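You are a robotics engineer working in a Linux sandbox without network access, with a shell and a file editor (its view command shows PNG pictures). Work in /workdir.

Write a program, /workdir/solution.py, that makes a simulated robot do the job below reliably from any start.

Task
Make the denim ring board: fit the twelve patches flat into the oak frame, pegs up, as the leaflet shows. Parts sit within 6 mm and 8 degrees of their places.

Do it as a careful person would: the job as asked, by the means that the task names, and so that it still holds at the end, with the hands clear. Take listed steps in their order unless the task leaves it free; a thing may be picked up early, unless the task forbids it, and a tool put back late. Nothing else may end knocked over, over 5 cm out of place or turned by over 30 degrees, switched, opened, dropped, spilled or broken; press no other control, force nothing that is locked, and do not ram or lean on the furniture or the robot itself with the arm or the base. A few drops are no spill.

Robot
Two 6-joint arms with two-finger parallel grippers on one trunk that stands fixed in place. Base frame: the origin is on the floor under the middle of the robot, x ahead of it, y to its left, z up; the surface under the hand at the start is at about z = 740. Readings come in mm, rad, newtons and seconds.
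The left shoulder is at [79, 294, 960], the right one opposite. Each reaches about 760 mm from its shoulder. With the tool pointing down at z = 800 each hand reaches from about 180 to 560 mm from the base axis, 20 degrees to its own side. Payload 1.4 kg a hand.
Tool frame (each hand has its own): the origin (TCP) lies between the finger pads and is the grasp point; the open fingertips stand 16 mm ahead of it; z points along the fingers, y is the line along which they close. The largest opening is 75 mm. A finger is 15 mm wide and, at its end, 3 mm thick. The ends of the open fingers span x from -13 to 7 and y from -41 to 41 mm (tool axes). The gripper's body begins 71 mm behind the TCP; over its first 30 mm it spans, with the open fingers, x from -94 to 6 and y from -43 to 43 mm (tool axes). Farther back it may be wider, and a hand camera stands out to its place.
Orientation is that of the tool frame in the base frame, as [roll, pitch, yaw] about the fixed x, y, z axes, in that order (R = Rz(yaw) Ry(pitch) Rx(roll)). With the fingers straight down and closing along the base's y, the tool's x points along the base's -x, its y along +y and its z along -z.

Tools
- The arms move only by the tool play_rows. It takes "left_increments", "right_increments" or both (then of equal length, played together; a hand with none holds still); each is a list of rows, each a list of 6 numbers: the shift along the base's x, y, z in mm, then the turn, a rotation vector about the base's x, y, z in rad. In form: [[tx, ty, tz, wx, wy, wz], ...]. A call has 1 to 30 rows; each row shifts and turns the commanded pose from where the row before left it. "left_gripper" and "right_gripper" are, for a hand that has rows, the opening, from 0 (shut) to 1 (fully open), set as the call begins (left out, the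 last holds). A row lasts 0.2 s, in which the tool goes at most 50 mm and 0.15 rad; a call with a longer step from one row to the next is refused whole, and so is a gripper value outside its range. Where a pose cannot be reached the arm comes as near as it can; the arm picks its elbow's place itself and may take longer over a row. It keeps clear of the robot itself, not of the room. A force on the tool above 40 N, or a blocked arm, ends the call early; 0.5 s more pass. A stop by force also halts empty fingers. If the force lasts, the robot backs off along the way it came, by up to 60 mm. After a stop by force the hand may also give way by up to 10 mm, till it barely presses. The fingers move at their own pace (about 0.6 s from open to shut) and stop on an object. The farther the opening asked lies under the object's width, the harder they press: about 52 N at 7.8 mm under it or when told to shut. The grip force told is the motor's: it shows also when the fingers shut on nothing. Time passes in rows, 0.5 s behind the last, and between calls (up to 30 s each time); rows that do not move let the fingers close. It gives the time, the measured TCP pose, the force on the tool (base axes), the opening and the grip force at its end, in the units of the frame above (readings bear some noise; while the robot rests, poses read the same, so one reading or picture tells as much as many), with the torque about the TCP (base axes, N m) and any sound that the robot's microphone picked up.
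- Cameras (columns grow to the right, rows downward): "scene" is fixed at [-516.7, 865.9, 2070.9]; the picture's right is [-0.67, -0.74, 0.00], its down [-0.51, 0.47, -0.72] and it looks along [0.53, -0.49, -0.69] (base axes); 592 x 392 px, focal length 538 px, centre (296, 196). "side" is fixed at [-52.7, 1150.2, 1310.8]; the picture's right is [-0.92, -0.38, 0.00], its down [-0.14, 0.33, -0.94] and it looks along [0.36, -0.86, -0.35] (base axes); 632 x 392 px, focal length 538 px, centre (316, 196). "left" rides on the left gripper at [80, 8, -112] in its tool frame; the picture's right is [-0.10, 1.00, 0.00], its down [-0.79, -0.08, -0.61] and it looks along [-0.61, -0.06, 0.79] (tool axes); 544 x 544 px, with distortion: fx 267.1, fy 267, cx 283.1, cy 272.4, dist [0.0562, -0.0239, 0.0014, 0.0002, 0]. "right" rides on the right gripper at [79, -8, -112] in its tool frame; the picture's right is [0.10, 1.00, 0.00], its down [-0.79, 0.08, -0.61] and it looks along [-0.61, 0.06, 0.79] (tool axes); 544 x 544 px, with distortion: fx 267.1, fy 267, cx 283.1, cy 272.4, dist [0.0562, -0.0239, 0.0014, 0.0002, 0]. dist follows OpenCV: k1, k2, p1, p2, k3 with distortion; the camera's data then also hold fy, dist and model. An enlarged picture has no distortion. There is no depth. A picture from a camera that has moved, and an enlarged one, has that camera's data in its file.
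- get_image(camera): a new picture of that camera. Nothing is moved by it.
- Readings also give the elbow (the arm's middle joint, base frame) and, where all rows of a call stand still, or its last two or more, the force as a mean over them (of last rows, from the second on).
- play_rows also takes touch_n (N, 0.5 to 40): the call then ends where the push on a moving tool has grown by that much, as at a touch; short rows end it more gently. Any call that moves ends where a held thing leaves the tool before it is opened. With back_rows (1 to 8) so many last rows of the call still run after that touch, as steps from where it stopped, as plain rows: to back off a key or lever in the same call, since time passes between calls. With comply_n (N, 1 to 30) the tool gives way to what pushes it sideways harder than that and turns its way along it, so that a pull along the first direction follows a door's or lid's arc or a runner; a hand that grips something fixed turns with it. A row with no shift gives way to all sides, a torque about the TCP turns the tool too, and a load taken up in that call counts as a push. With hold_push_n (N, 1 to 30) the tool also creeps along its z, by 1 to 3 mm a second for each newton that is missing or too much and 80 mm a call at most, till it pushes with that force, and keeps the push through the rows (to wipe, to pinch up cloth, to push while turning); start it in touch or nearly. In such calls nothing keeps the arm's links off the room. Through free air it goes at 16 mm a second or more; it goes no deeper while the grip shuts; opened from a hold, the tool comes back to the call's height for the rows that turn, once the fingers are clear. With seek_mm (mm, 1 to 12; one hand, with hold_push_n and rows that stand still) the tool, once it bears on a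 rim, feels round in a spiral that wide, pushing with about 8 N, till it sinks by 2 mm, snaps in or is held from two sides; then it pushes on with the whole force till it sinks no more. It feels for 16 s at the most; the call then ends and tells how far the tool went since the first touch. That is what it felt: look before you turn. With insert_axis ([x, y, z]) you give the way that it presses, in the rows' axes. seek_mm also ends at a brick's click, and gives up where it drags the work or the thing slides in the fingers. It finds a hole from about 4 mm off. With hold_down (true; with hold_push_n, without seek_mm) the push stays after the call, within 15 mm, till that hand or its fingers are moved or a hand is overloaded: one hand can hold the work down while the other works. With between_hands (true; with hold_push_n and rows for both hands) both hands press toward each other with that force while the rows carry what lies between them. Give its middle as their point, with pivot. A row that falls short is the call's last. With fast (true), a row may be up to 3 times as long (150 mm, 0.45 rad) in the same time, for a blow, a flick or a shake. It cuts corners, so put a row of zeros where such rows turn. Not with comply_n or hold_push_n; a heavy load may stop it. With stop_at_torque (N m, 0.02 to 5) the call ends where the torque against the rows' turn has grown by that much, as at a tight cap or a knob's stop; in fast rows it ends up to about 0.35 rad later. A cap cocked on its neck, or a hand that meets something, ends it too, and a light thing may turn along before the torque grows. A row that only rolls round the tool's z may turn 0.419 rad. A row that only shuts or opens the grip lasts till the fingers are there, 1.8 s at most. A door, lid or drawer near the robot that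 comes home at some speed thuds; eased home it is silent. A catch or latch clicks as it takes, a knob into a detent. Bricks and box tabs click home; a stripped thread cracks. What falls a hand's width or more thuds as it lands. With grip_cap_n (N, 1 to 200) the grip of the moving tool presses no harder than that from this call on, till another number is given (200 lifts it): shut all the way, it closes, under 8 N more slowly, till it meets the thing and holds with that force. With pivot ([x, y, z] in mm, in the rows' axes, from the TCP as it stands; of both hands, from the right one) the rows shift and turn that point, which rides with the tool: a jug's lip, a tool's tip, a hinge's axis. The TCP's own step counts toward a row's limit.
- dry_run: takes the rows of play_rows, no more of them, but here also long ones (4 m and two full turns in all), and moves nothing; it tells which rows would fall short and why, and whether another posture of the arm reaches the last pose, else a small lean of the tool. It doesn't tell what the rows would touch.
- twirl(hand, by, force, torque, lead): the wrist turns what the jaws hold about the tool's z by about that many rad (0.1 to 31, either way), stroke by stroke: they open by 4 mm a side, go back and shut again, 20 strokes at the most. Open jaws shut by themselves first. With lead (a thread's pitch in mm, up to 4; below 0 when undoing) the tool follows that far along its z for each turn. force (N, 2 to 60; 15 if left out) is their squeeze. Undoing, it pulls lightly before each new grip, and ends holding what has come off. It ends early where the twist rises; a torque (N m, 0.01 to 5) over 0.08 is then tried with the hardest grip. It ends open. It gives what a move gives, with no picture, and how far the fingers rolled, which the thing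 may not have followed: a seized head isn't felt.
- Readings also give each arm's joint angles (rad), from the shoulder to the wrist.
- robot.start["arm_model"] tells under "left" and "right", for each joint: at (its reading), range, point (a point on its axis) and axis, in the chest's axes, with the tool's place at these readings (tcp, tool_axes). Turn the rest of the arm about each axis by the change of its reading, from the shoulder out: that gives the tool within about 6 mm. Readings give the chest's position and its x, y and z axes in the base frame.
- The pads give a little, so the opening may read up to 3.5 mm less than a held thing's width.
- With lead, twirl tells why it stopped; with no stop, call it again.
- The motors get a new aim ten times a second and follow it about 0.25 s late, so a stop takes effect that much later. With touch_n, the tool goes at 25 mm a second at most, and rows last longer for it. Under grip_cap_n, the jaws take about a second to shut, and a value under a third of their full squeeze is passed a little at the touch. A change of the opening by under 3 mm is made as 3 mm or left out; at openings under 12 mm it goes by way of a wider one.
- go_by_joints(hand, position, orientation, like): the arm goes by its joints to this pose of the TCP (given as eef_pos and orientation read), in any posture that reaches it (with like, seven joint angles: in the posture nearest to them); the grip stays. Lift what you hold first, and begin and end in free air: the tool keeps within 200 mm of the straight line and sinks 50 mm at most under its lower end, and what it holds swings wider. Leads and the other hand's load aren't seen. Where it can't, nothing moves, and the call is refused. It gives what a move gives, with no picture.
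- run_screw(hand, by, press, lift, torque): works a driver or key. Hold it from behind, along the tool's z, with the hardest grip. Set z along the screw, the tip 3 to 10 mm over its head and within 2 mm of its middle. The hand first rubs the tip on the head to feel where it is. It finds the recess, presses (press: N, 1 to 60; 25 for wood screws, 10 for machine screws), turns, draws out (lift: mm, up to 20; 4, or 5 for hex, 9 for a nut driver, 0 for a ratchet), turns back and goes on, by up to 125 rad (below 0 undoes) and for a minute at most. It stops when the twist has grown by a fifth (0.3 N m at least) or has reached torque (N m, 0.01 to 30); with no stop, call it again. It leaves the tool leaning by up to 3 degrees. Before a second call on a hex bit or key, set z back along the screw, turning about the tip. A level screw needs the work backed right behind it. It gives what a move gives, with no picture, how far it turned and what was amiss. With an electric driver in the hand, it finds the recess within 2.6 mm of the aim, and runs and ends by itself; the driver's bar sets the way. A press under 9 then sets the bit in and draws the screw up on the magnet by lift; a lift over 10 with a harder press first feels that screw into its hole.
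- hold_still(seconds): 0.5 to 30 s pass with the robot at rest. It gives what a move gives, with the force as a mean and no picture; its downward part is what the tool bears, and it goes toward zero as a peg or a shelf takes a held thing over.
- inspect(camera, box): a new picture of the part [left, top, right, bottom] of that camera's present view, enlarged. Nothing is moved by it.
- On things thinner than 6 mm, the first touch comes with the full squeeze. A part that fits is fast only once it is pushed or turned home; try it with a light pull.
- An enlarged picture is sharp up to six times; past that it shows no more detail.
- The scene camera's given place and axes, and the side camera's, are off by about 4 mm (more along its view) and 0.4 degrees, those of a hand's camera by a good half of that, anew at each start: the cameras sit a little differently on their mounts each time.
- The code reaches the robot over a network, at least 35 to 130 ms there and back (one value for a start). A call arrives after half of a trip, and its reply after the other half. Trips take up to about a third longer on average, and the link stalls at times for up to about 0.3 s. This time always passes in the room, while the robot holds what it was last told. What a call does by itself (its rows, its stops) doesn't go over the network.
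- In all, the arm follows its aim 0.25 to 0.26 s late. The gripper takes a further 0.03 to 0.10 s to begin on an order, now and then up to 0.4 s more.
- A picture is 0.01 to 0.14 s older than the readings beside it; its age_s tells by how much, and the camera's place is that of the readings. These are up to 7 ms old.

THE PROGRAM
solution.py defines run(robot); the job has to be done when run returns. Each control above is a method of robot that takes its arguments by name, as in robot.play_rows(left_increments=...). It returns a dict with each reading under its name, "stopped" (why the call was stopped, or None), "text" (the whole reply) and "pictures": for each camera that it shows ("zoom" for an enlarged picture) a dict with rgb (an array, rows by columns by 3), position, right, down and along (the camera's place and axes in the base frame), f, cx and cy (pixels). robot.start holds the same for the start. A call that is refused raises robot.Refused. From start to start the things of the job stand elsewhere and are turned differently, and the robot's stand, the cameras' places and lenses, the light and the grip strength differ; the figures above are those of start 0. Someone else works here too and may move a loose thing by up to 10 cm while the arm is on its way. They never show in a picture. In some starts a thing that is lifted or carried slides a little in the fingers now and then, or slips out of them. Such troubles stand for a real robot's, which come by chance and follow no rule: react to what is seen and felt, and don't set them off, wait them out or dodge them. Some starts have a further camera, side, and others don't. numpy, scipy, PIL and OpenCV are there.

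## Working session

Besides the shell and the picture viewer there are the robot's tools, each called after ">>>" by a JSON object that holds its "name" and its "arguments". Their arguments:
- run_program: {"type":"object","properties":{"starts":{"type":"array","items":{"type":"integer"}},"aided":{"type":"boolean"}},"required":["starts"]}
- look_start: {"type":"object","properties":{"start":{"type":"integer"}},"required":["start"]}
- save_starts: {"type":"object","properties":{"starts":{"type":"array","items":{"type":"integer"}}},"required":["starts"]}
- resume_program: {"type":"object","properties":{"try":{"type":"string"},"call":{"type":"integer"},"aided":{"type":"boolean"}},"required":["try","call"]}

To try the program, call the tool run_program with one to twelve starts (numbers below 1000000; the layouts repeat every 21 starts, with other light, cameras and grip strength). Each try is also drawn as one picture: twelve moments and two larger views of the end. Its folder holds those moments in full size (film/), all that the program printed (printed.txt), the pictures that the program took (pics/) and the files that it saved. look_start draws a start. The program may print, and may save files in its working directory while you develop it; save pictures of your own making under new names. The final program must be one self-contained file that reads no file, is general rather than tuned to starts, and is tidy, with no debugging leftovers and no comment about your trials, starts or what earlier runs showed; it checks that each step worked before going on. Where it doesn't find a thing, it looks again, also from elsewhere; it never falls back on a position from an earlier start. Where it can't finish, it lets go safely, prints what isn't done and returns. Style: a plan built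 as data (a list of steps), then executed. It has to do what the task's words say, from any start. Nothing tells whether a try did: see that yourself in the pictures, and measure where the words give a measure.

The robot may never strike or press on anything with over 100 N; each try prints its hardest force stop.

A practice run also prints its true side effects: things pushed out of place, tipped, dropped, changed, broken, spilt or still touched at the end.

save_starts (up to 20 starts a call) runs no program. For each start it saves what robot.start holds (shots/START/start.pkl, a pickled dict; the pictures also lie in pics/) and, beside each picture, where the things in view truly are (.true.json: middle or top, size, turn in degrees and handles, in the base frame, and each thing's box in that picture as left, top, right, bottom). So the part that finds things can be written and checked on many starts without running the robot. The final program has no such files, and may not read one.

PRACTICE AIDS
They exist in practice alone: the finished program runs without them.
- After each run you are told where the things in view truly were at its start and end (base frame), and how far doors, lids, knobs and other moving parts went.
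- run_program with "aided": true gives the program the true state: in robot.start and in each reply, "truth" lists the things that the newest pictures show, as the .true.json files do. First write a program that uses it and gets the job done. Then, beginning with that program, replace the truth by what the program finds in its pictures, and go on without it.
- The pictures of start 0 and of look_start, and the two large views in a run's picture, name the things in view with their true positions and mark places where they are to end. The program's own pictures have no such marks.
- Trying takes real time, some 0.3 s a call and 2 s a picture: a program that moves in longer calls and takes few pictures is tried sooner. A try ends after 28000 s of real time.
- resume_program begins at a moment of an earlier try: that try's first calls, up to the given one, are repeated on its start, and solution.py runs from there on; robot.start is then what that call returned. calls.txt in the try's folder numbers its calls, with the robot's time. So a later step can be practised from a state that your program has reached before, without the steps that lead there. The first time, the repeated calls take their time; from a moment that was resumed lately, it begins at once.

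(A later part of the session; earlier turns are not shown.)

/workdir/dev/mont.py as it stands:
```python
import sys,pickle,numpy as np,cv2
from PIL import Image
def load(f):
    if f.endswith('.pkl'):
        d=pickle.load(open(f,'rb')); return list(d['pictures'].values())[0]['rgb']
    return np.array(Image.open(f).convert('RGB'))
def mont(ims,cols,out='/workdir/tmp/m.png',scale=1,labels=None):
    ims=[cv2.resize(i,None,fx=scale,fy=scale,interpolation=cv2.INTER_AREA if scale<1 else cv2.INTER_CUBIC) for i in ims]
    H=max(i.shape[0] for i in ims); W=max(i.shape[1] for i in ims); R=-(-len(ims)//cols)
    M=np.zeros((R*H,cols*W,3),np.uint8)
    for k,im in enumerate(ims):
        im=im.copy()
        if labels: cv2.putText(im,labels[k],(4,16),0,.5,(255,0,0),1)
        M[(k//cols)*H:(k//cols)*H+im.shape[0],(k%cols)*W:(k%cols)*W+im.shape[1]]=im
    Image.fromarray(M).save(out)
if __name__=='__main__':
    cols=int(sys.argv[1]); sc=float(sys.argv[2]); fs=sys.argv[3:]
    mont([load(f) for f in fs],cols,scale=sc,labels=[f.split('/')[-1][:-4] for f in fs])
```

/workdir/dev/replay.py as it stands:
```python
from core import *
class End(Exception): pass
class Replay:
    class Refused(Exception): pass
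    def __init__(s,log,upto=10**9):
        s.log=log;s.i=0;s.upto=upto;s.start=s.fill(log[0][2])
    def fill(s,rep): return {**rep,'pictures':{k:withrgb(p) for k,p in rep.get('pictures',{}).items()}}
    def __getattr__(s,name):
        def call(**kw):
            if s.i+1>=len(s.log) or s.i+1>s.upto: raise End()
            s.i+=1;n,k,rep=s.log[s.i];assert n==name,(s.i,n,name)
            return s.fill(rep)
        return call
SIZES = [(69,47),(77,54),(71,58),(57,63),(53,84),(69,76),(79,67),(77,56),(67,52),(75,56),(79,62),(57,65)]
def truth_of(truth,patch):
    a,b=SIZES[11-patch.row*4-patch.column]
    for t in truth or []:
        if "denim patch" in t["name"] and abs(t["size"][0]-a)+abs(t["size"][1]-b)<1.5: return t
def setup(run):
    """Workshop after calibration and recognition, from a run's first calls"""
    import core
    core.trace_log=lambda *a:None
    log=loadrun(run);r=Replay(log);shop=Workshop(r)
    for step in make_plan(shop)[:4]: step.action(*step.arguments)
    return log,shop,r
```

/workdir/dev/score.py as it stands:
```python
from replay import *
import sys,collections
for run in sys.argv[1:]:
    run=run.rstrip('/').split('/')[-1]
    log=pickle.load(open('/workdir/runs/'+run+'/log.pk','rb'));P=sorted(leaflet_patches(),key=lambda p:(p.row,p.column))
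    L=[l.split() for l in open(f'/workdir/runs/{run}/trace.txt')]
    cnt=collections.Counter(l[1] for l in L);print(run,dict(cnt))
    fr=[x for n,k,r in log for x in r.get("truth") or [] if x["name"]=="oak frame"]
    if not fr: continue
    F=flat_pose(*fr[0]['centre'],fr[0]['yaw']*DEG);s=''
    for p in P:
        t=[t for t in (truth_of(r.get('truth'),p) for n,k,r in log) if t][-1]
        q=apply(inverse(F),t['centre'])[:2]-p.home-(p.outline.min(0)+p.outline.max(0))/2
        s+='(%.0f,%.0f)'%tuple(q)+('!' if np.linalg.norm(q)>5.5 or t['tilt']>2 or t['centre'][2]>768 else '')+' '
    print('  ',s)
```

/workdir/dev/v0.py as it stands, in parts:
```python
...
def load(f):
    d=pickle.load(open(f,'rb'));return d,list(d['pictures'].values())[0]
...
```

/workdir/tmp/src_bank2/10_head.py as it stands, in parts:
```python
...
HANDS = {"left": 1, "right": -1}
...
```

>>> {"name": "run_program", "arguments": {"starts": [0,4,5,6,8,11,13,14], "aided": true}}

```text
start 0: the program ran to its end; ended at 697 s after 532 calls; force stops 0; side effects: none; picture: runs/025_start0/film.png
truly, at the start (base frame, mm): dark denim patch middle [501.0, -233.0, 758.0], turned 42.0 degrees; pale denim patch middle [621.0, 365.0, 758.0], turned -27.0 degrees; grey denim patch middle [477.0, -405.0, 758.0], turned -71.0 degrees; cream denim patch middle [314.0, -36.0, 758.0], turned -130.0 degrees; grey denim patch middle [527.0, 392.0, 758.0], turned 173.0 degrees; cream denim patch middle [350.0, -409.0, 758.0], turned 163.0 degrees; dark denim patch middle [511.0, 182.0, 758.0], turned -94.0 degrees; pale denim patch middle [293.0, -271.0, 758.0], turned -133.0 degrees; pale denim patch middle [775.0, -364.0, 758.0], turned 80.0 degrees; dark denim patch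 middle [362.0, 217.0, 758.0], turned -145.0 degrees; cream denim patch middle [699.0, -206.0, 758.0], turned -173.0 degrees; grey denim patch middle [369.0, 345.0, 758.0], turned 141.0 degrees; oak frame middle [510.0, -20.0, 749.0], turned -90.0 degrees; leaflet middle [746.0, 93.0, 873.0], turned -90.0 degrees
truly, at the end (base frame, mm): dark denim patch middle [450.0, 62.0, 767.0], turned -90.0 degrees; pale denim patch middle [454.0, 5.0, 767.0], turned -90.0 degrees; grey denim patch middle [456.0, -59.0, 767.0], turned -90.0 degrees; cream denim patch middle [458.0, -108.0, 767.0], turned -90.0 degrees; grey denim patch middle [511.0, 70.0, 767.0], turned -90.0 degrees; cream denim patch middle [510.0, 25.0, 767.0], turned -90.0 degrees; dark denim patch middle [512.0, -35.0, 767.0], turned -90.0 degrees; pale denim patch middle [511.0, -98.0, 767.0], turned -90.0 degrees; pale denim patch middle [573.0, 63.0, 767.0], turned -90.0 degrees; dark denim patch middle [572.0, 8.0, 767.0], turned -90.0 degrees; cream denim patch middle [568.0, -57.0, 767.0], turned -90.0 degrees; grey denim patch middle [567.0, -108.0, 767.0], turned -90.0 degrees; red square mop pad middle [480.0, 595.0, 753.0], turned -100.0 degrees; teal square mop pad middle [477.0, 670.0, 753.0], turned -82.0 degrees; red square mop pad middle [555.0, 592.0, 753.0], turned -76.0 degrees; teal square mop pad middle [553.0, 668.0, 753.0], turned -85.0 degrees
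All twelve patches lie flat at their places.
calls 532 cpu 34

start 4: the program ran to its end; ended at 697 s after 558 calls; force stops 0; side effects: none; picture: runs/025_start4/film.png
truly, at the start (base frame, mm): dark denim patch middle [511.0, -310.0, 758.0], turned 8.0 degrees; pale denim patch middle [663.0, 110.0, 758.0], turned 128.0 degrees; grey denim patch middle [475.0, -475.0, 758.0], turned 39.0 degrees; cream denim patch middle [388.0, 138.0, 758.0], turned 160.0 degrees; grey denim patch middle [585.0, 268.0, 758.0], turned 100.0 degrees; cream denim patch middle [301.0, -493.0, 758.0], turned -15.0 degrees; dark denim patch middle [542.0, 154.0, 758.0], turned -98.0 degrees; pale denim patch middle [301.0, -292.0, 758.0], turned 4.0 degrees; pale denim patch middle [642.0, -585.0, 758.0], turned 26.0 degrees; dark denim patch middle [482.0, 277.0, 758.0], turned 91.0 degrees; cream denim patch middle [633.0, -377.0, 758.0], turned -98.0 degrees; grey denim patch middle [401.0, 241.0, 758.0], turned 99.0 degrees; red square mop pad middle [480.0, 495.0, 753.0], turned -100.0 degrees; teal square mop pad middle [477.0, 570.0, 753.0], turned -82.0 degrees; red square mop pad middle [555.0, 492.0, 753.0], turned -76.0 degrees; teal square mop pad middle [553.0, 568.0, 753.0], turned -85.0 degrees
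truly, at the end (base frame, mm): dark denim patch middle [450.0, -39.0, 767.0], turned -90.0 degrees; pale denim patch middle [453.0, -97.0, 767.0], turned -90.0 degrees; grey denim patch middle [455.0, -161.0, 767.0], turned -90.0 degrees; cream denim patch middle [458.0, -209.0, 767.0], turned -90.0 degrees; grey denim patch middle [511.0, -31.0, 767.0], turned -90.0 degrees; cream denim patch middle [510.0, -80.0, 767.0], turned -90.0 degrees; dark denim patch middle [512.0, -139.0, 767.0], turned -90.0 degrees; pale denim patch middle [511.0, -199.0, 767.0], turned -90.0 degrees; pale denim patch middle [573.0, -38.0, 767.0], turned -90.0 degrees; dark denim patch middle [572.0, -94.0, 767.0], turned -90.0 degrees; cream denim patch middle [568.0, -158.0, 767.0], turned -90.0 degrees; grey denim patch middle [567.0, -209.0, 767.0], turned -90.0 degrees; red square mop pad middle [480.0, 495.0, 753.0], turned -100.0 degrees; teal square mop pad middle [477.0, 570.0, 753.0], turned -82.0 degrees; red square mop pad middle [555.0, 492.0, 753.0], turned -76.0 degrees; teal square mop pad middle [553.0, 568.0, 753.0], turned -85.0 degrees
All twelve patches lie flat at their places.
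calls 558 cpu 29

start 5: the program ran to its end; ended at 133 s after 119 calls; force stops 0; side effects: none; picture: runs/025_start5/film.png
truly, at the start (base frame, mm): dark denim patch middle [611.0, -386.0, 758.0], turned -168.0 degrees; pale denim patch middle [633.0, 308.0, 758.0], turned -88.0 degrees; grey denim patch middle [534.0, -131.0, 758.0], turned -136.0 degrees; cream denim patch middle [260.0, 218.0, 758.0], turned -98.0 degrees; grey denim patch middle [757.0, 387.0, 758.0], turned 95.0 degrees; cream denim patch middle [333.0, -316.0, 758.0], turned 24.0 degrees; dark denim patch middle [501.0, 320.0, 758.0], turned -11.0 degrees; pale denim patch middle [373.0, -176.0, 758.0], turned 174.0 degrees; pale denim patch middle [443.0, -317.0, 758.0], turned -7.0 degrees; dark denim patch middle [477.0, 457.0, 758.0], turned -50.0 degrees; cream denim patch middle [641.0, -167.0, 758.0], turned -87.0 degrees; grey denim patch middle [241.0, 318.0, 758.0], turned 16.0 degrees; oak frame middle [510.0, 80.0, 749.0], turned -90.0 degrees
truly, at the end (base frame, mm): dark denim patch middle [611.0, -386.0, 758.0], turned -168.0 degrees; pale denim patch middle [633.0, 308.0, 758.0], turned -88.0 degrees; grey denim patch middle [534.0, -131.0, 758.0], turned -136.0 degrees; cream denim patch middle [260.0, 218.0, 758.0], turned -98.0 degrees; grey denim patch middle [757.0, 387.0, 758.0], turned 95.0 degrees; cream denim patch middle [333.0, -316.0, 758.0], turned 24.0 degrees; dark denim patch middle [501.0, 320.0, 758.0], turned -11.0 degrees; pale denim patch middle [373.0, -176.0, 758.0], turned 174.0 degrees; pale denim patch middle [443.0, -317.0, 758.0], turned -7.0 degrees; dark denim patch middle [477.0, 457.0, 758.0], turned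 -50.0 degrees; cream denim patch middle [641.0, -167.0, 758.0], turned -87.0 degrees; grey denim patch middle [241.0, 318.0, 758.0], turned 16.0 degrees
Could not find the patches: the grey patch 1 of row 1 is not to be seen.
Not done: find the patches; fit the grey patch 1 of row 1; fit the pale patch 4 of row 1; fit the dark patch 3 of row 1; fit the cream patch 2 of row 1; check row 1; fit the pale patch 1 of row 2; fit the grey patch 4 of row 2; fit the dark patch 2 of row 2; fit the cream patch 3 of row 2; check row 2; fit the cream patch 1 of row 3; fit the dark patch 4 of row 3; fit the pale patch 3 of row 3; fit the grey patch 2 of row 3; check row 3
calls 119 cpu 5

start 6: the program ran to its end; ended at 660 s after 541 calls; force stops 0; side effects: none; picture: runs/025_start6/film.png
truly, at the start (base frame, mm): dark denim patch middle [512.0, -146.0, 758.0], turned -101.0 degrees; pale denim patch middle [674.0, 291.0, 758.0], turned -99.0 degrees; grey denim patch middle [561.0, -275.0, 758.0], turned 28.0 degrees; cream denim patch middle [336.0, 207.0, 758.0], turned -10.0 degrees; grey denim patch middle [718.0, 483.0, 758.0], turned -47.0 degrees; cream denim patch middle [445.0, -299.0, 758.0], turned -99.0 degrees; dark denim patch middle [557.0, 277.0, 758.0], turned 3.0 degrees; pale denim patch middle [262.0, -224.0, 758.0], turned -73.0 degrees; pale denim patch middle [753.0, -317.0, 758.0], turned 61.0 degrees; dark denim patch middle [585.0, 471.0, 758.0], turned -171.0 degrees; cream denim patch middle [658.0, -157.0, 758.0], turned -103.0 degrees; grey denim patch middle [368.0, 483.0, 758.0], turned -7.0 degrees; oak frame middle [510.0, 80.0, 749.0], turned -90.0 degrees; red square mop pad middle [480.0, 695.0, 753.0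], turned -100.0 degrees
truly, at the end (base frame, mm): dark denim patch middle [450.0, 162.0, 767.0], turned -90.0 degrees; pale denim patch middle [453.0, 105.0, 767.0], turned -91.0 degrees; grey denim patch middle [455.0, 40.0, 767.0], turned -90.0 degrees; cream denim patch middle [458.0, -8.0, 767.0], turned -90.0 degrees; grey denim patch middle [511.0, 170.0, 767.0], turned -90.0 degrees; cream denim patch middle [510.0, 125.0, 767.0], turned -91.0 degrees; dark denim patch middle [512.0, 63.0, 767.0], turned -90.0 degrees; pale denim patch middle [511.0, 2.0, 767.0], turned -90.0 degrees; pale denim patch middle [573.0, 163.0, 767.0], turned -90.0 degrees; dark denim patch middle [572.0, 107.0, 767.0], turned -90.0 degrees; cream denim patch middle [568.0, 43.0, 767.0], turned -90.0 degrees; grey denim patch middle [567.0, -8.0, 767.0], turned -90.0 degrees; red square mop pad middle [480.0, 695.0, 753.0], turned -100.0 degrees
All twelve patches lie flat at their places.
calls 541 cpu 29

start 8: the program ran to its end; ended at 669 s after 547 calls; force stops 0; side effects: none; picture: runs/025_start8/film.png
truly, at the start (base frame, mm): dark denim patch middle [638.0, -449.0, 758.0], turned -93.0 degrees; pale denim patch middle [658.0, 198.0, 758.0], turned -90.0 degrees; grey denim patch middle [648.0, -274.0, 758.0], turned 133.0 degrees; cream denim patch middle [403.0, 200.0, 758.0], turned -126.0 degrees; grey denim patch middle [689.0, 359.0, 758.0], turned -28.0 degrees; cream denim patch middle [512.0, -246.0, 758.0], turned -95.0 degrees; dark denim patch middle [525.0, 306.0, 758.0], turned -60.0 degrees; pale denim patch middle [313.0, -48.0, 758.0], turned 30.0 degrees; pale denim patch middle [435.0, -376.0, 758.0], turned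 0.0 degrees; dark denim patch middle [494.0, 474.0, 758.0], turned -81.0 degrees; cream denim patch middle [363.0, -271.0, 758.0], turned 38.0 degrees; grey denim patch middle [296.0, 357.0, 758.0], turned -32.0 degrees; oak frame middle [510.0, -20.0, 749.0], turned -90.0 degrees; red square mop pad middle [480.0, 595.0, 753.0], turned -100.0 degrees
truly, at the end (base frame, mm): dark denim patch middle [450.0, 63.0, 767.0], turned -90.0 degrees; pale denim patch middle [453.0, 5.0, 767.0], turned -91.0 degrees; grey denim patch middle [454.0, -60.0, 767.0], turned -90.0 degrees; cream denim patch middle [458.0, -107.0, 767.0], turned -90.0 degrees; grey denim patch middle [511.0, 71.0, 767.0], turned -90.0 degrees; cream denim patch middle [510.0, 25.0, 767.0], turned -91.0 degrees; dark denim patch middle [512.0, -36.0, 767.0], turned -90.0 degrees; pale denim patch middle [511.0, -96.0, 767.0], turned -90.0 degrees; pale denim patch middle [573.0, 64.0, 767.0], turned -90.0 degrees; dark denim patch middle [572.0, 9.0, 767.0], turned -90.0 degrees; cream denim patch middle [568.0, -56.0, 767.0], turned -90.0 degrees; grey denim patch middle [567.0, -107.0, 767.0], turned -90.0 degrees; red square mop pad middle [480.0, 595.0, 753.0], turned -100.0 degrees; teal square mop pad middle [477.0, 670.0, 753.0], turned -82.0 degrees; red square mop pad middle [555.0, 592.0, 753.0], turned -76.0 degrees; teal square mop pad middle [553.0, 668.0, 753.0], turned -85.0 degrees
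470 trouble pale patch 3 of row 3 the fingers don't get to the peg
All twelve patches lie flat at their places.
calls 547 cpu 31

start 11: the program ran to its end; ended at 728 s after 604 calls; force stops 0; side effects: none; picture: runs/025_start11/film.png
truly, at the start (base frame, mm): dark denim patch middle [557.0, -221.0, 758.0], turned -38.0 degrees; pale denim patch middle [729.0, 326.0, 758.0], turned -25.0 degrees; grey denim patch middle [646.0, -326.0, 758.0], turned 173.0 degrees; cream denim patch middle [292.0, 87.0, 758.0], turned -169.0 degrees; grey denim patch middle [473.0, 361.0, 758.0], turned -178.0 degrees; cream denim patch middle [346.0, -348.0, 758.0], turned -11.0 degrees; dark denim patch middle [496.0, 226.0, 758.0], turned -180.0 degrees; pale denim patch middle [275.0, -161.0, 758.0], turned 90.0 degrees; pale denim patch middle [657.0, -167.0, 758.0], turned 70.0 degrees; dark denim patch middle [417.0, 491.0, 758.0], turned 88.0 degrees; cream denim patch middle [447.0, -221.0, 758.0], turned 70.0 degrees; grey denim patch middle [605.0, 443.0, 758.0], turned 86.0 degrees; oak frame middle [510.0, 30.0, 749.0], turned -90.0 degrees
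truly, at the end (base frame, mm): dark denim patch middle [450.0, 112.0, 767.0], turned -90.0 degrees; pale denim patch middle [453.0, 55.0, 767.0], turned -91.0 degrees; grey denim patch middle [455.0, -10.0, 767.0], turned -90.0 degrees; cream denim patch middle [458.0, -58.0, 767.0], turned -90.0 degrees; grey denim patch middle [511.0, 120.0, 767.0], turned -90.0 degrees; cream denim patch middle [510.0, 75.0, 767.0], turned -91.0 degrees; dark denim patch middle [512.0, 13.0, 767.0], turned -90.0 degrees; pale denim patch middle [511.0, -48.0, 767.0], turned -90.0 degrees; pale denim patch middle [573.0, 113.0, 767.0], turned -90.0 degrees; dark denim patch middle [572.0, 58.0, 767.0], turned -90.0 degrees; cream denim patch middle [568.0, -6.0, 767.0], turned -90.0 degrees; grey denim patch middle [567.0, -58.0, 767.0], turned -90.0 degrees; red square mop pad middle [480.0, 645.0, 753.0], turned -100.0 degrees; red square mop pad middle [555.0, 642.0, 753.0], turned -76.0 degrees; teal square mop pad middle [477.0, 720.0, 753.0], turned -82.0 degrees
All twelve patches lie flat at their places.
calls 604 cpu 31

start 13: the program ran to its end; ended at 717 s after 610 calls; force stops 0; side effects: none; picture: runs/025_start13/film.png
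truly, at the start (base frame, mm): dark denim patch middle [549.0, -296.0, 758.0], turned 53.0 degrees; pale denim patch middle [344.0, 105.0, 758.0], turned -94.0 degrees; grey denim patch middle [594.0, -457.0, 758.0], turned 161.0 degrees; cream denim patch middle [357.0, -56.0, 758.0], turned -56.0 degrees; grey denim patch middle [569.0, 212.0, 758.0], turned -22.0 degrees; cream denim patch middle [451.0, -411.0, 758.0], turned 167.0 degrees; dark denim patch middle [432.0, 269.0, 758.0], turned -139.0 degrees; pale denim patch middle [318.0, -233.0, 758.0], turned 68.0 degrees; pale denim patch middle [762.0, -497.0, 758.0], turned 162.0 degrees; dark denim patch middle [620.0, 329.0, 758.0], turned 26.0 degrees; cream denim patch middle [760.0, -339.0, 758.0], turned -165.0 degrees; grey denim patch middle [456.0, 403.0, 758.0], turned -61.0 degrees; oak frame middle [560.0, -70.0, 749.0], turned -90.0 degrees
truly, at the end (base frame, mm): dark denim patch middle [488.0, 0.0, 773.0], turned -94.0 degrees; pale denim patch middle [344.0, 105.0, 758.0], turned -94.0 degrees; grey denim patch middle [594.0, -457.0, 758.0], turned 161.0 degrees; cream denim patch middle [508.0, -158.0, 767.0], turned -90.0 degrees; grey denim patch middle [561.0, 19.0, 767.0], turned -90.0 degrees; cream denim patch middle [560.0, -27.0, 767.0], turned -90.0 degrees; dark denim patch middle [562.0, -88.0, 767.0], turned -90.0 degrees; pale denim patch middle [561.0, -148.0, 767.0], turned -90.0 degrees; pale denim patch middle [623.0, 13.0, 767.0], turned -90.0 degrees; dark denim patch middle [622.0, -42.0, 767.0], turned -90.0 degrees; cream denim patch middle [618.0, -108.0, 767.0], turned -90.0 degrees; grey denim patch middle [617.0, -158.0, 767.0], turned -90.0 degrees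; red square mop pad middle [530.0, 545.0, 753.0], turned -100.0 degrees; teal square mop pad middle [527.0, 620.0, 753.0], turned -82.0 degrees; red square mop pad middle [605.0, 542.0, 753.0], turned -76.0 degrees; teal square mop pad middle [603.0, 618.0, 753.0], turned -85.0 degrees
536 trouble dark patch 4 of row 3 the patch keeps catching on an edge
609 trouble dark patch 4 of row 3 the dark patch 4 of row 3 is not to be seen
Could not fit the dark patch 4 of row 3: the dark patch 4 of row 3 is not to be seen.
Not done: fit the dark patch 4 of row 3; fit the pale patch 3 of row 3; fit the grey patch 2 of row 3; check row 3
calls 610 cpu 30

start 14: the program ran to its end; ended at 806 s after 632 calls; force stops 0; side effects: none; picture: runs/025_start14/film.png
truly, at the start (base frame, mm): dark denim patch middle [310.0, -392.0, 758.0], turned 74.0 degrees; pale denim patch middle [587.0, 265.0, 758.0], turned -164.0 degrees; grey denim patch middle [435.0, -368.0, 758.0], turned 54.0 degrees; cream denim patch middle [669.0, 6.0, 758.0], turned 30.0 degrees; grey denim patch middle [650.0, 383.0, 758.0], turned 121.0 degrees; cream denim patch middle [547.0, -402.0, 758.0], turned -105.0 degrees; dark denim patch middle [484.0, 143.0, 758.0], turned 118.0 degrees; pale denim patch middle [315.0, -241.0, 758.0], turned 38.0 degrees; pale denim patch middle [692.0, -376.0, 758.0], turned 65.0 degrees; dark denim patch middle [467.0, 259.0, 758.0], turned -100.0 degrees; cream denim patch middle [552.0, -294.0, 758.0], turned 162.0 degrees; grey denim patch middle [409.0, 363.0, 758.0], turned -149.0 degrees; oak frame middle [510.0, -70.0, 749.0], turned -90.0 degrees
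truly, at the end (base frame, mm): dark denim patch middle [447.0, 12.0, 767.0], turned -90.0 degrees; pale denim patch middle [451.0, -42.0, 773.0], turned -87.0 degrees; grey denim patch middle [435.0, -368.0, 758.0], turned 54.0 degrees; cream denim patch middle [458.0, -158.0, 767.0], turned -90.0 degrees; grey denim patch middle [511.0, 20.0, 767.0], turned -90.0 degrees; cream denim patch middle [510.0, -28.0, 767.0], turned -90.0 degrees; dark denim patch middle [512.0, -88.0, 767.0], turned -90.0 degrees; pale denim patch middle [511.0, -148.0, 767.0], turned -90.0 degrees; pale denim patch middle [573.0, 13.0, 767.0], turned -90.0 degrees; dark denim patch middle [572.0, -44.0, 767.0], turned -90.0 degrees; cream denim patch middle [568.0, -108.0, 767.0], turned -90.0 degrees; grey denim patch middle [567.0, -158.0, 767.0], turned -90.0 degrees; red square mop pad middle [480.0, 545.0, 753.0], turned -100.0 degrees; teal square mop pad middle [477.0, 620.0, 753.0], turned -82.0 degrees; red square mop pad middle [555.0, 542.0, 753.0], turned -76.0 degrees; teal square mop pad middle [553.0, 618.0, 753.0], turned -85.0 degrees
565 trouble pale patch 3 of row 3 the patch keeps catching on an edge
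631 trouble pale patch 3 of row 3 the pale patch 3 of row 3 is not to be seen
Could not fit the pale patch 3 of row 3: the pale patch 3 of row 3 is not to be seen.
Not done: fit the pale patch 3 of row 3; fit the grey patch 2 of row 3; check row 3
calls 632 cpu 30
```

```bash
cd /workdir/dev; python3 score.py ../runs/025_*; grep -H "STOP\|SHORT\|trouble" ../runs/025_*/trace.txt | cut -c9-190
```

```text
025_start0 {'shift': 2, 'frame': 7, 'carry': 15, 'at': 16, 'way': 12, 'sight': 56, 'seat': 36, 'grip': 2, 'fit': 2, 'SHORT': 4}
   (-0,2) (1,1) (-2,2) (0,1) (-0,3) (-1,3) (-2,3) (-0,3) (-0,4) (1,5) (-2,5) (0,4) 
025_start11 {'shift': 2, 'frame': 4, 'carry': 16, 'at': 16, 'way': 12, 'sight': 66, 'seat': 36, 'fit': 2, 'SHORT': 10}
   (-0,2) (-0,1) (-2,2) (0,1) (-0,3) (1,3) (-2,3) (-0,3) (-0,4) (2,4) (-2,4) (0,4) 
025_start13 {'shift': 2, 'frame': 9, 'carry': 16, 'at': 16, 'way': 10, 'sight': 62, 'seat': 21, 'grip': 2, 'SHORT': 20, 'trouble': 2, 'fit': 1}
   (-0,2) (2,1) (-2,2) (0,1) (-0,3) (2,3) (0,3) (1,3) (-0,4) (349,93)! (-152,-155)! (12,-8)! 
025_start14 {'shift': 2, 'frame': 6, 'carry': 17, 'at': 16, 'way': 11, 'sight': 64, 'seat': 22, 'SHORT': 1, 'trouble': 2, 'fit': 1}
   (-0,2) (2,1) (0,2) (0,1) (-0,3) (2,3) (1,3) (-0,3) (-0,4) (260,-16)! (-5,2)! (0,1) 
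025_start4 {'shift': 2, 'frame': 6, 'carry': 17, 'at': 17, 'way': 12, 'sight': 56, 'seat': 36}
   (1,2) (2,1) (0,2) (1,1) (1,3) (3,3) (3,3) (1,3) (1,4) (3,4) (0,4) (1,4) 
025_start5 {'shift': 2, 'frame': 4}
   (-326,-324)! (211,74)! (-351,-93)! (480,-129)! (178,-135)! (-256,-8)! (439,-174)! (-217,249)! (-226,-194)! (173,83)! (-205,184)! (548,165)! 
025_start6 {'shift': 2, 'frame': 5, 'carry': 15, 'at': 16, 'way': 12, 'sight': 56, 'seat': 36, 'grip': 2, 'fit': 3, 'SHORT': 2}
   (-0,2) (1,1) (-1,2) (0,1) (-0,3) (1,3) (-2,3) (-0,3) (-0,4) (2,4) (-2,4) (0,4) 
025_start8 {'shift': 2, 'frame': 8, 'carry': 15, 'at': 15, 'way': 12, 'sight': 60, 'seat': 36, 'SHORT': 2, 'trouble': 1, 'fit': 1}
   (-1,2) (-0,1) (-3,2) (-1,1) (-2,3) (-0,3) (-2,3) (-1,3) (-1,4) (2,3) (-2,4) (-1,4) 
025_start0/trace.txt:427 SHORT  row 20 (row 20: joint 4 at its end (1 is at the shoulder); short by 11.0 mm and 0.087 rad)
025_start0/trace.txt:428 SHORT  row 1 (row 1: joint 4 at its end (1 is at the shoulder); short by 3.0 mm and 0.035 rad)
025_start0/trace.txt:432 SHORT  row 1 (row 1: joint 4 at its end (1 is at the shoulder); short by 4.0 mm and 0.017 rad)
025_start0/trace.txt:436 SHORT  row 1 (row 1: joint 4 at its end (1 is at the shoulder); short by 8.0 mm and 0.017 rad)
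025_start11/trace.txt:446 SHORT  row 1 (row 1: the arm can't take that pose from this posture; short by 6.0 mm and 0.0 rad)
025_start11/trace.txt:450 SHORT  row 1 (row 1: the arm can't take that pose from this posture; short by 9.0 mm and 0.0 rad)
025_start11/trace.txt:454 SHORT  row 1 (row 1: the arm can't take that pose from this posture; short by 8.0 mm and 0.0 rad)
025_start11/trace.txt:458 SHORT  row 1 (row 1: the arm can't take that pose from this posture; short by 6.0 mm and 0.0 rad)
025_start11/trace.txt:466 SHORT  row 10 (row 10: the arm can't take that pose from this posture; short by 3.0 mm and 0.0 rad)
025_start11/trace.txt:470 SHORT  row 6 (row 6: the arm can't take that pose from this posture; short by 6.0 mm and 0.0 rad)
025_start11/trace.txt:474 SHORT  row 2 (row 2: the arm can't take that pose from this posture; short by 11.0 mm and 0.0 rad)
025_start11/trace.txt:478 SHORT  row 2 (row 2: the arm can't take that pose from this posture; short by 7.0 mm and 0.0 rad)
025_start11/trace.txt:482 SHORT  row 1 (row 1: the arm can't take that pose from this posture; short by 6.0 mm and 0.0 rad)
025_start11/trace.txt:486 SHORT  row 1 (row 1: the arm can't take that pose from this posture; short by 5.0 mm and 0.0 rad)
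025_start13/trace.txt:455 SHORT  row 2 (row 2: the arm can't take that pose from this posture; short by 9.0 mm and 0.105 rad)
025_start13/trace.txt:456 SHORT  row 1 (row 1: the arm can't take that pose from this posture; short by 13.0 mm and 0.105 rad)
025_start13/trace.txt:460 SHORT  row 1 (row 1: joint 4 at its end (1 is at the shoulder); short by 7.0 mm and 0.052 rad)
025_start13/trace.txt:464 SHORT  row 1 (row 1: joint 4 at its end (1 is at the shoulder); short by 8.0 mm and 0.052 rad)
025_start13/trace.txt:468 SHORT  row 1 (row 1: joint 4 at its end (1 is at the shoulder); short by 7.0 mm and 0.052 rad)
025_start13/trace.txt:472 SHORT  row 1 (row 1: joint 4 at its end (1 is at the shoulder); short by 8.0 mm and 0.035 rad)
025_start13/trace.txt:480 SHORT  row 6 (row 6: the arm can't take that pose from this posture; short by 4.0 mm and 0.0 rad)
025_start13/trace.txt:484 SHORT  row 6 (row 6: the arm can't take that pose from this posture; short by 5.0 mm and 0.0 rad)
025_start13/trace.txt:488 SHORT  row 1 (row 1: the arm can't take that pose from this posture; short by 8.0 mm and 0.017 rad)
025_start13/trace.txt:492 SHORT  row 1 (row 1: the arm can't take that pose from this posture; short by 10.0 mm and 0.017 rad)
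025_start13/trace.txt:496 SHORT  row 1 (row 1: the arm can't take that pose from this posture; short by 10.0 mm and 0.017 rad)
025_start13/trace.txt:500 SHORT  row 1 (row 1: the arm can't take that pose from this posture; short by 8.0 mm and 0.017 rad)
025_start13/trace.txt:508 SHORT  row 4 (row 4: the arm can't take that pose from this posture; short by 5.0 mm and 0.0 rad)
025_start13/trace.txt:512 SHORT  row 6 (row 6: the arm can't take that pose from this posture; short by 6.0 mm and 0.0 rad)
025_start13/trace.txt:516 SHORT  row 1 (row 1: the arm can't take that pose from this posture; short by 8.0 mm and 0.017 rad)
025_start13/trace.txt:520 SHORT  row 1 (row 1: the arm can't take that pose from this posture; short by 9.0 mm and 0.017 rad)
025_start13/trace.txt:524 SHORT  row 1 (row 1: the arm can't take that pose from this posture; short by 8.0 mm and 0.017 rad)
025_start13/trace.txt:528 SHORT  row 1 (row 1: the arm can't take that pose from this posture; short by 11.0 mm and 0.035 rad)
025_start13/trace.txt:536 trouble dark patch 4 of row 3 the patch keeps catching on an edge
025_start13/trace.txt:538 SHORT  row 2 (row 2: the arm can't take that pose from this posture; short by 12.0 mm and 0.0 rad)
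025_start13/trace.txt:539 SHORT  row 2 (row 2: the arm can't take that pose from this posture; short by 11.0 mm and 0.0 rad)
025_start13/trace.txt:609 trouble dark patch 4 of row 3 the dark patch 4 of row 3 is not to be seen
025_start14/trace.txt:515 SHORT  row 2 (row 2: the arm can't take that pose from this posture; short by 4.0 mm and 0.017 rad)
025_start14/trace.txt:565 trouble pale patch 3 of row 3 the patch keeps catching on an edge
025_start14/trace.txt:631 trouble pale patch 3 of row 3 the pale patch 3 of row 3 is not to be seen
025_start6/trace.txt:496 SHORT  row 3 (row 3: joint 4 at its end (1 is at the shoulder); short by 3.0 mm and 0.0 rad)
025_start6/trace.txt:504 SHORT  row 3 (row 3: joint 4 at its end (1 is at the shoulder); short by 4.0 mm and 0.0 rad)
025_start8/trace.txt:404 SHORT  row 6 (row 6: the arm can't take that pose from this posture; short by 3.0 mm and 0.0 rad)
025_start8/trace.txt:408 SHORT  row 5 (row 5: the arm can't take that pose from this posture; short by 6.0 mm and 0.0 rad)
025_start8/trace.txt:470 trouble pale patch 3 of row 3 the fingers don't get to the peg
```

```bash
cd /workdir/dev; python3 - <<'E'
from core import *
for run,cs in (('025_start0',(427,432)),('025_start11',(442,446,450,466,474)),('025_start13',(454,455,460,480)),('025_start14',(515,)),('025_start6',(496,)),('025_start8',(404,408,470))):
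    log=pickle.load(open(f'/workdir/runs/{run}/log.pk','rb'))
    for i in cs:
        n,k,r=log[i]
        if n!='play_rows': continue
        h=[h for h in HANDS if h+'_increments' in k][0]
        print(run,i,h,np.array(r[h+'_eef_pos']).round(),np.array(r[h+'_joint angles'])[[0,1,3,4,5,6]].round(2),'elbow',np.round(r[h+'_elbow']))
E
awk '$1>=440 && $1<=475' ../runs/025_start13/trace.txt | grep -v SHORT | cut -c1-150; echo;  awk '$1>=500' ../runs/025_start14/trace.txt | cut -c1-150
```

```text
025_start0 427 right [447.  56. 838.] [0.76 1.3  0.3  1.43 1.85 1.04] elbow [ 259. -111. 1030.]
025_start0 432 right [442.  55. 828.] [0.77 1.33 0.29 1.46 1.86 1.1 ] elbow [ 259. -108. 1024.]
025_start11 442 right [437. 113. 833.] [0.82 1.3  0.35 1.19 1.66 0.46] elbow [ 246.  -99. 1032.]
025_start11 446 right [438. 114. 832.] [0.83 1.32 0.29 1.21 1.67 0.46] elbow [ 247.  -97. 1024.]
025_start11 450 right [438. 115. 828.] [0.83 1.34 0.27 1.22 1.67 0.46] elbow [ 248.  -97. 1021.]
025_start11 466 right [450. 112. 784.] [0.8  1.43 0.27 1.14 1.66 0.44] elbow [255. -97. 997.]
025_start11 474 right [450. 108. 804.] [0.8  1.4  0.25 1.18 1.66 0.44] elbow [ 255.  -99. 1005.]
025_start13 454 right [499.  -0. 830.] [ 0.53  1.16  0.62  1.22  1.12 -1.18] elbow [ 286. -167. 1064.]
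025_start13 455 right [494.   9. 829.] [ 0.55  1.31  0.32  1.42  1.11 -1.29] elbow [ 295. -156. 1027.]
025_start13 460 right [495.  11. 830.] [ 0.55  1.33  0.3   1.44  1.1  -1.31] elbow [ 295. -155. 1024.]
025_start13 480 right [499.   9. 794.] [ 0.55  1.39  0.32  1.38  1.1  -1.34] elbow [ 299. -155. 1009.]
025_start14 515 left [451. -34. 823.] [0.74 1.25 0.47 1.35 1.88 0.93] elbow [ 260.  118. 1044.]
025_start6 496 right [441.  44. 818.] [0.76 1.33 0.33 1.5  1.9  1.38] elbow [ 260. -110. 1024.]
025_start8 404 left [ 462. -107.  792.] [0.77 1.41 0.28 1.11 1.53 0.17] elbow [ 262.  105. 1002.]
025_start8 408 left [ 462. -104.  802.] [0.76 1.4  0.25 1.14 1.53 0.17] elbow [ 262.  106. 1004.]
025_start8 470 left [661. 197. 790.] [ 0.15  1.12  0.96  0.42  1.46 -0.18] elbow [ 314.  261. 1076.]
444 seat #8 [0.1 3.4 0.0][0.1 0.2 0.1] TRUE[-0.0 4.1 9.0 46.0 0.0 0.0]
444 carry dark #11 cost 4.8 right hd -105 tilt 25 from [539.5 -295.2 740.1 55.0] to frame
451 at peg [1.0 -0.2 -0.2] lag 4 F[0.9 0.0 0.5]
452 way [5.5 -2.2][-0.5 3.2][6.1]
459 frame share 0.50 n 87
459 sight #11 [14.4 -5.4 48.1][-7.5 -0.1 -6.0] TRUE[9.1 -19.7 49.0 92.0 -5.0 8.0]
463 frame share 0.50 n 87
463 sight #11 [13.8 -4.8 48.4][-7.5 0.1 -5.7] TRUE[8.1 -19.7 49.0 92.0 -5.0 8.0]
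467 frame share 0.52 n 91
467 sight #11 [13.8 -4.8 48.4][-7.5 0.1 -5.8] TRUE[8.1 -19.7 49.0 92.0 -5.0 8.0]
471 sight #11 [10.1 -14.4 46.2][-7.5 -1.1 -4.3] TRUE[11.1 -12.7 49.0 92.0 -5.0 7.0]
475 sight #11 [10.2 -12.9 45.8][-7.2 -0.9 -4.2] TRUE[12.1 -10.7 49.0 92.0 -5.0 7.0]

501 sight #10 [8.0 -3.5 17.5][-7.9 0.2 -0.2] TRUE[8.3 -0.3 23.0 67.0 0.0 8.0]
505 sight #10 [7.3 -4.2 5.3][-8.1 0.1 -0.0] TRUE[7.3 -1.3 11.0 55.0 0.0 8.0]
510 sight #10 [-2.9 3.3 9.1][1.2 -1.3 1.0] TRUE[-3.7 2.7 17.0 57.0 1.0 2.0]
514 sight #10 [-9.8 -4.3 27.5][-0.4 0.3 0.9] TRUE[-9.7 -4.3 36.0 74.0 1.0 0.0]
515 SHORT  row 2 (row 2: the arm can't take that pose from this posture; short by 4.0 mm and 0.017 rad)
518 sight #10 [5.8 7.9 39.5][-5.7 0.4 -0.4] TRUE[5.3 9.7 46.0 88.0 0.0 6.0]
522 sight #10 [3.1 -0.6 23.0][-8.1 -0.3 -0.3] TRUE[3.3 2.7 28.0 73.0 0.0 8.0]
526 sight #10 [5.9 -1.8 17.8][-8.3 -0.2 0.2] TRUE[5.3 1.7 23.0 68.0 0.0 8.0]
530 sight #10 [5.9 -3.1 5.3][-8.3 -0.3 0.2] TRUE[5.3 -0.3 10.0 55.0 0.0 8.0]
535 sight #10 [-5.7 3.3 9.7][1.3 -0.7 1.0] TRUE[-5.7 2.7 18.0 57.0 1.0 1.0]
539 sight #10 [-9.4 -2.9 27.9][0.0 0.6 0.9] TRUE[-9.7 -3.3 37.0 74.0 1.0 0.0]
543 sight #10 [17.1 3.8 15.0][-7.7 0.2 -0.6] TRUE[17.3 6.7 20.0 65.0 -1.0 8.0]
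547 sight #10 [-1.2 -3.2 23.4][-7.4 -0.3 -0.2] TRUE[-1.7 -0.3 29.0 73.0 0.0 8.0]
551 sight #10 [7.0 3.6 19.2][-8.2 0.1 0.0] TRUE[7.3 6.7 24.0 69.0 0.0 8.0]
555 sight #10 [5.6 -6.4 21.9][-8.1 -0.2 0.1] TRUE[5.3 -3.3 27.0 72.0 0.0 8.0]
559 sight #10 [5.6 -6.8 6.0][-7.9 -0.4 0.1] TRUE[5.3 -4.3 11.0 56.0 0.0 8.0]
564 sight #10 [-2.2 2.7 8.2][1.1 -1.4 0.9] TRUE[-2.7 2.7 16.0 56.0 1.0 2.0]
565 trouble pale patch 3 of row 3 the patch keeps catching on an edge
567 carry pale #10 cost 0.0 right hd 30 tilt 15 from [460.9 -46.6 756.9 -89.7] to frame
571 fit share 0.47 n 36
631 trouble pale patch 3 of row 3 the pale patch 3 of row 3 is not to be seen
```

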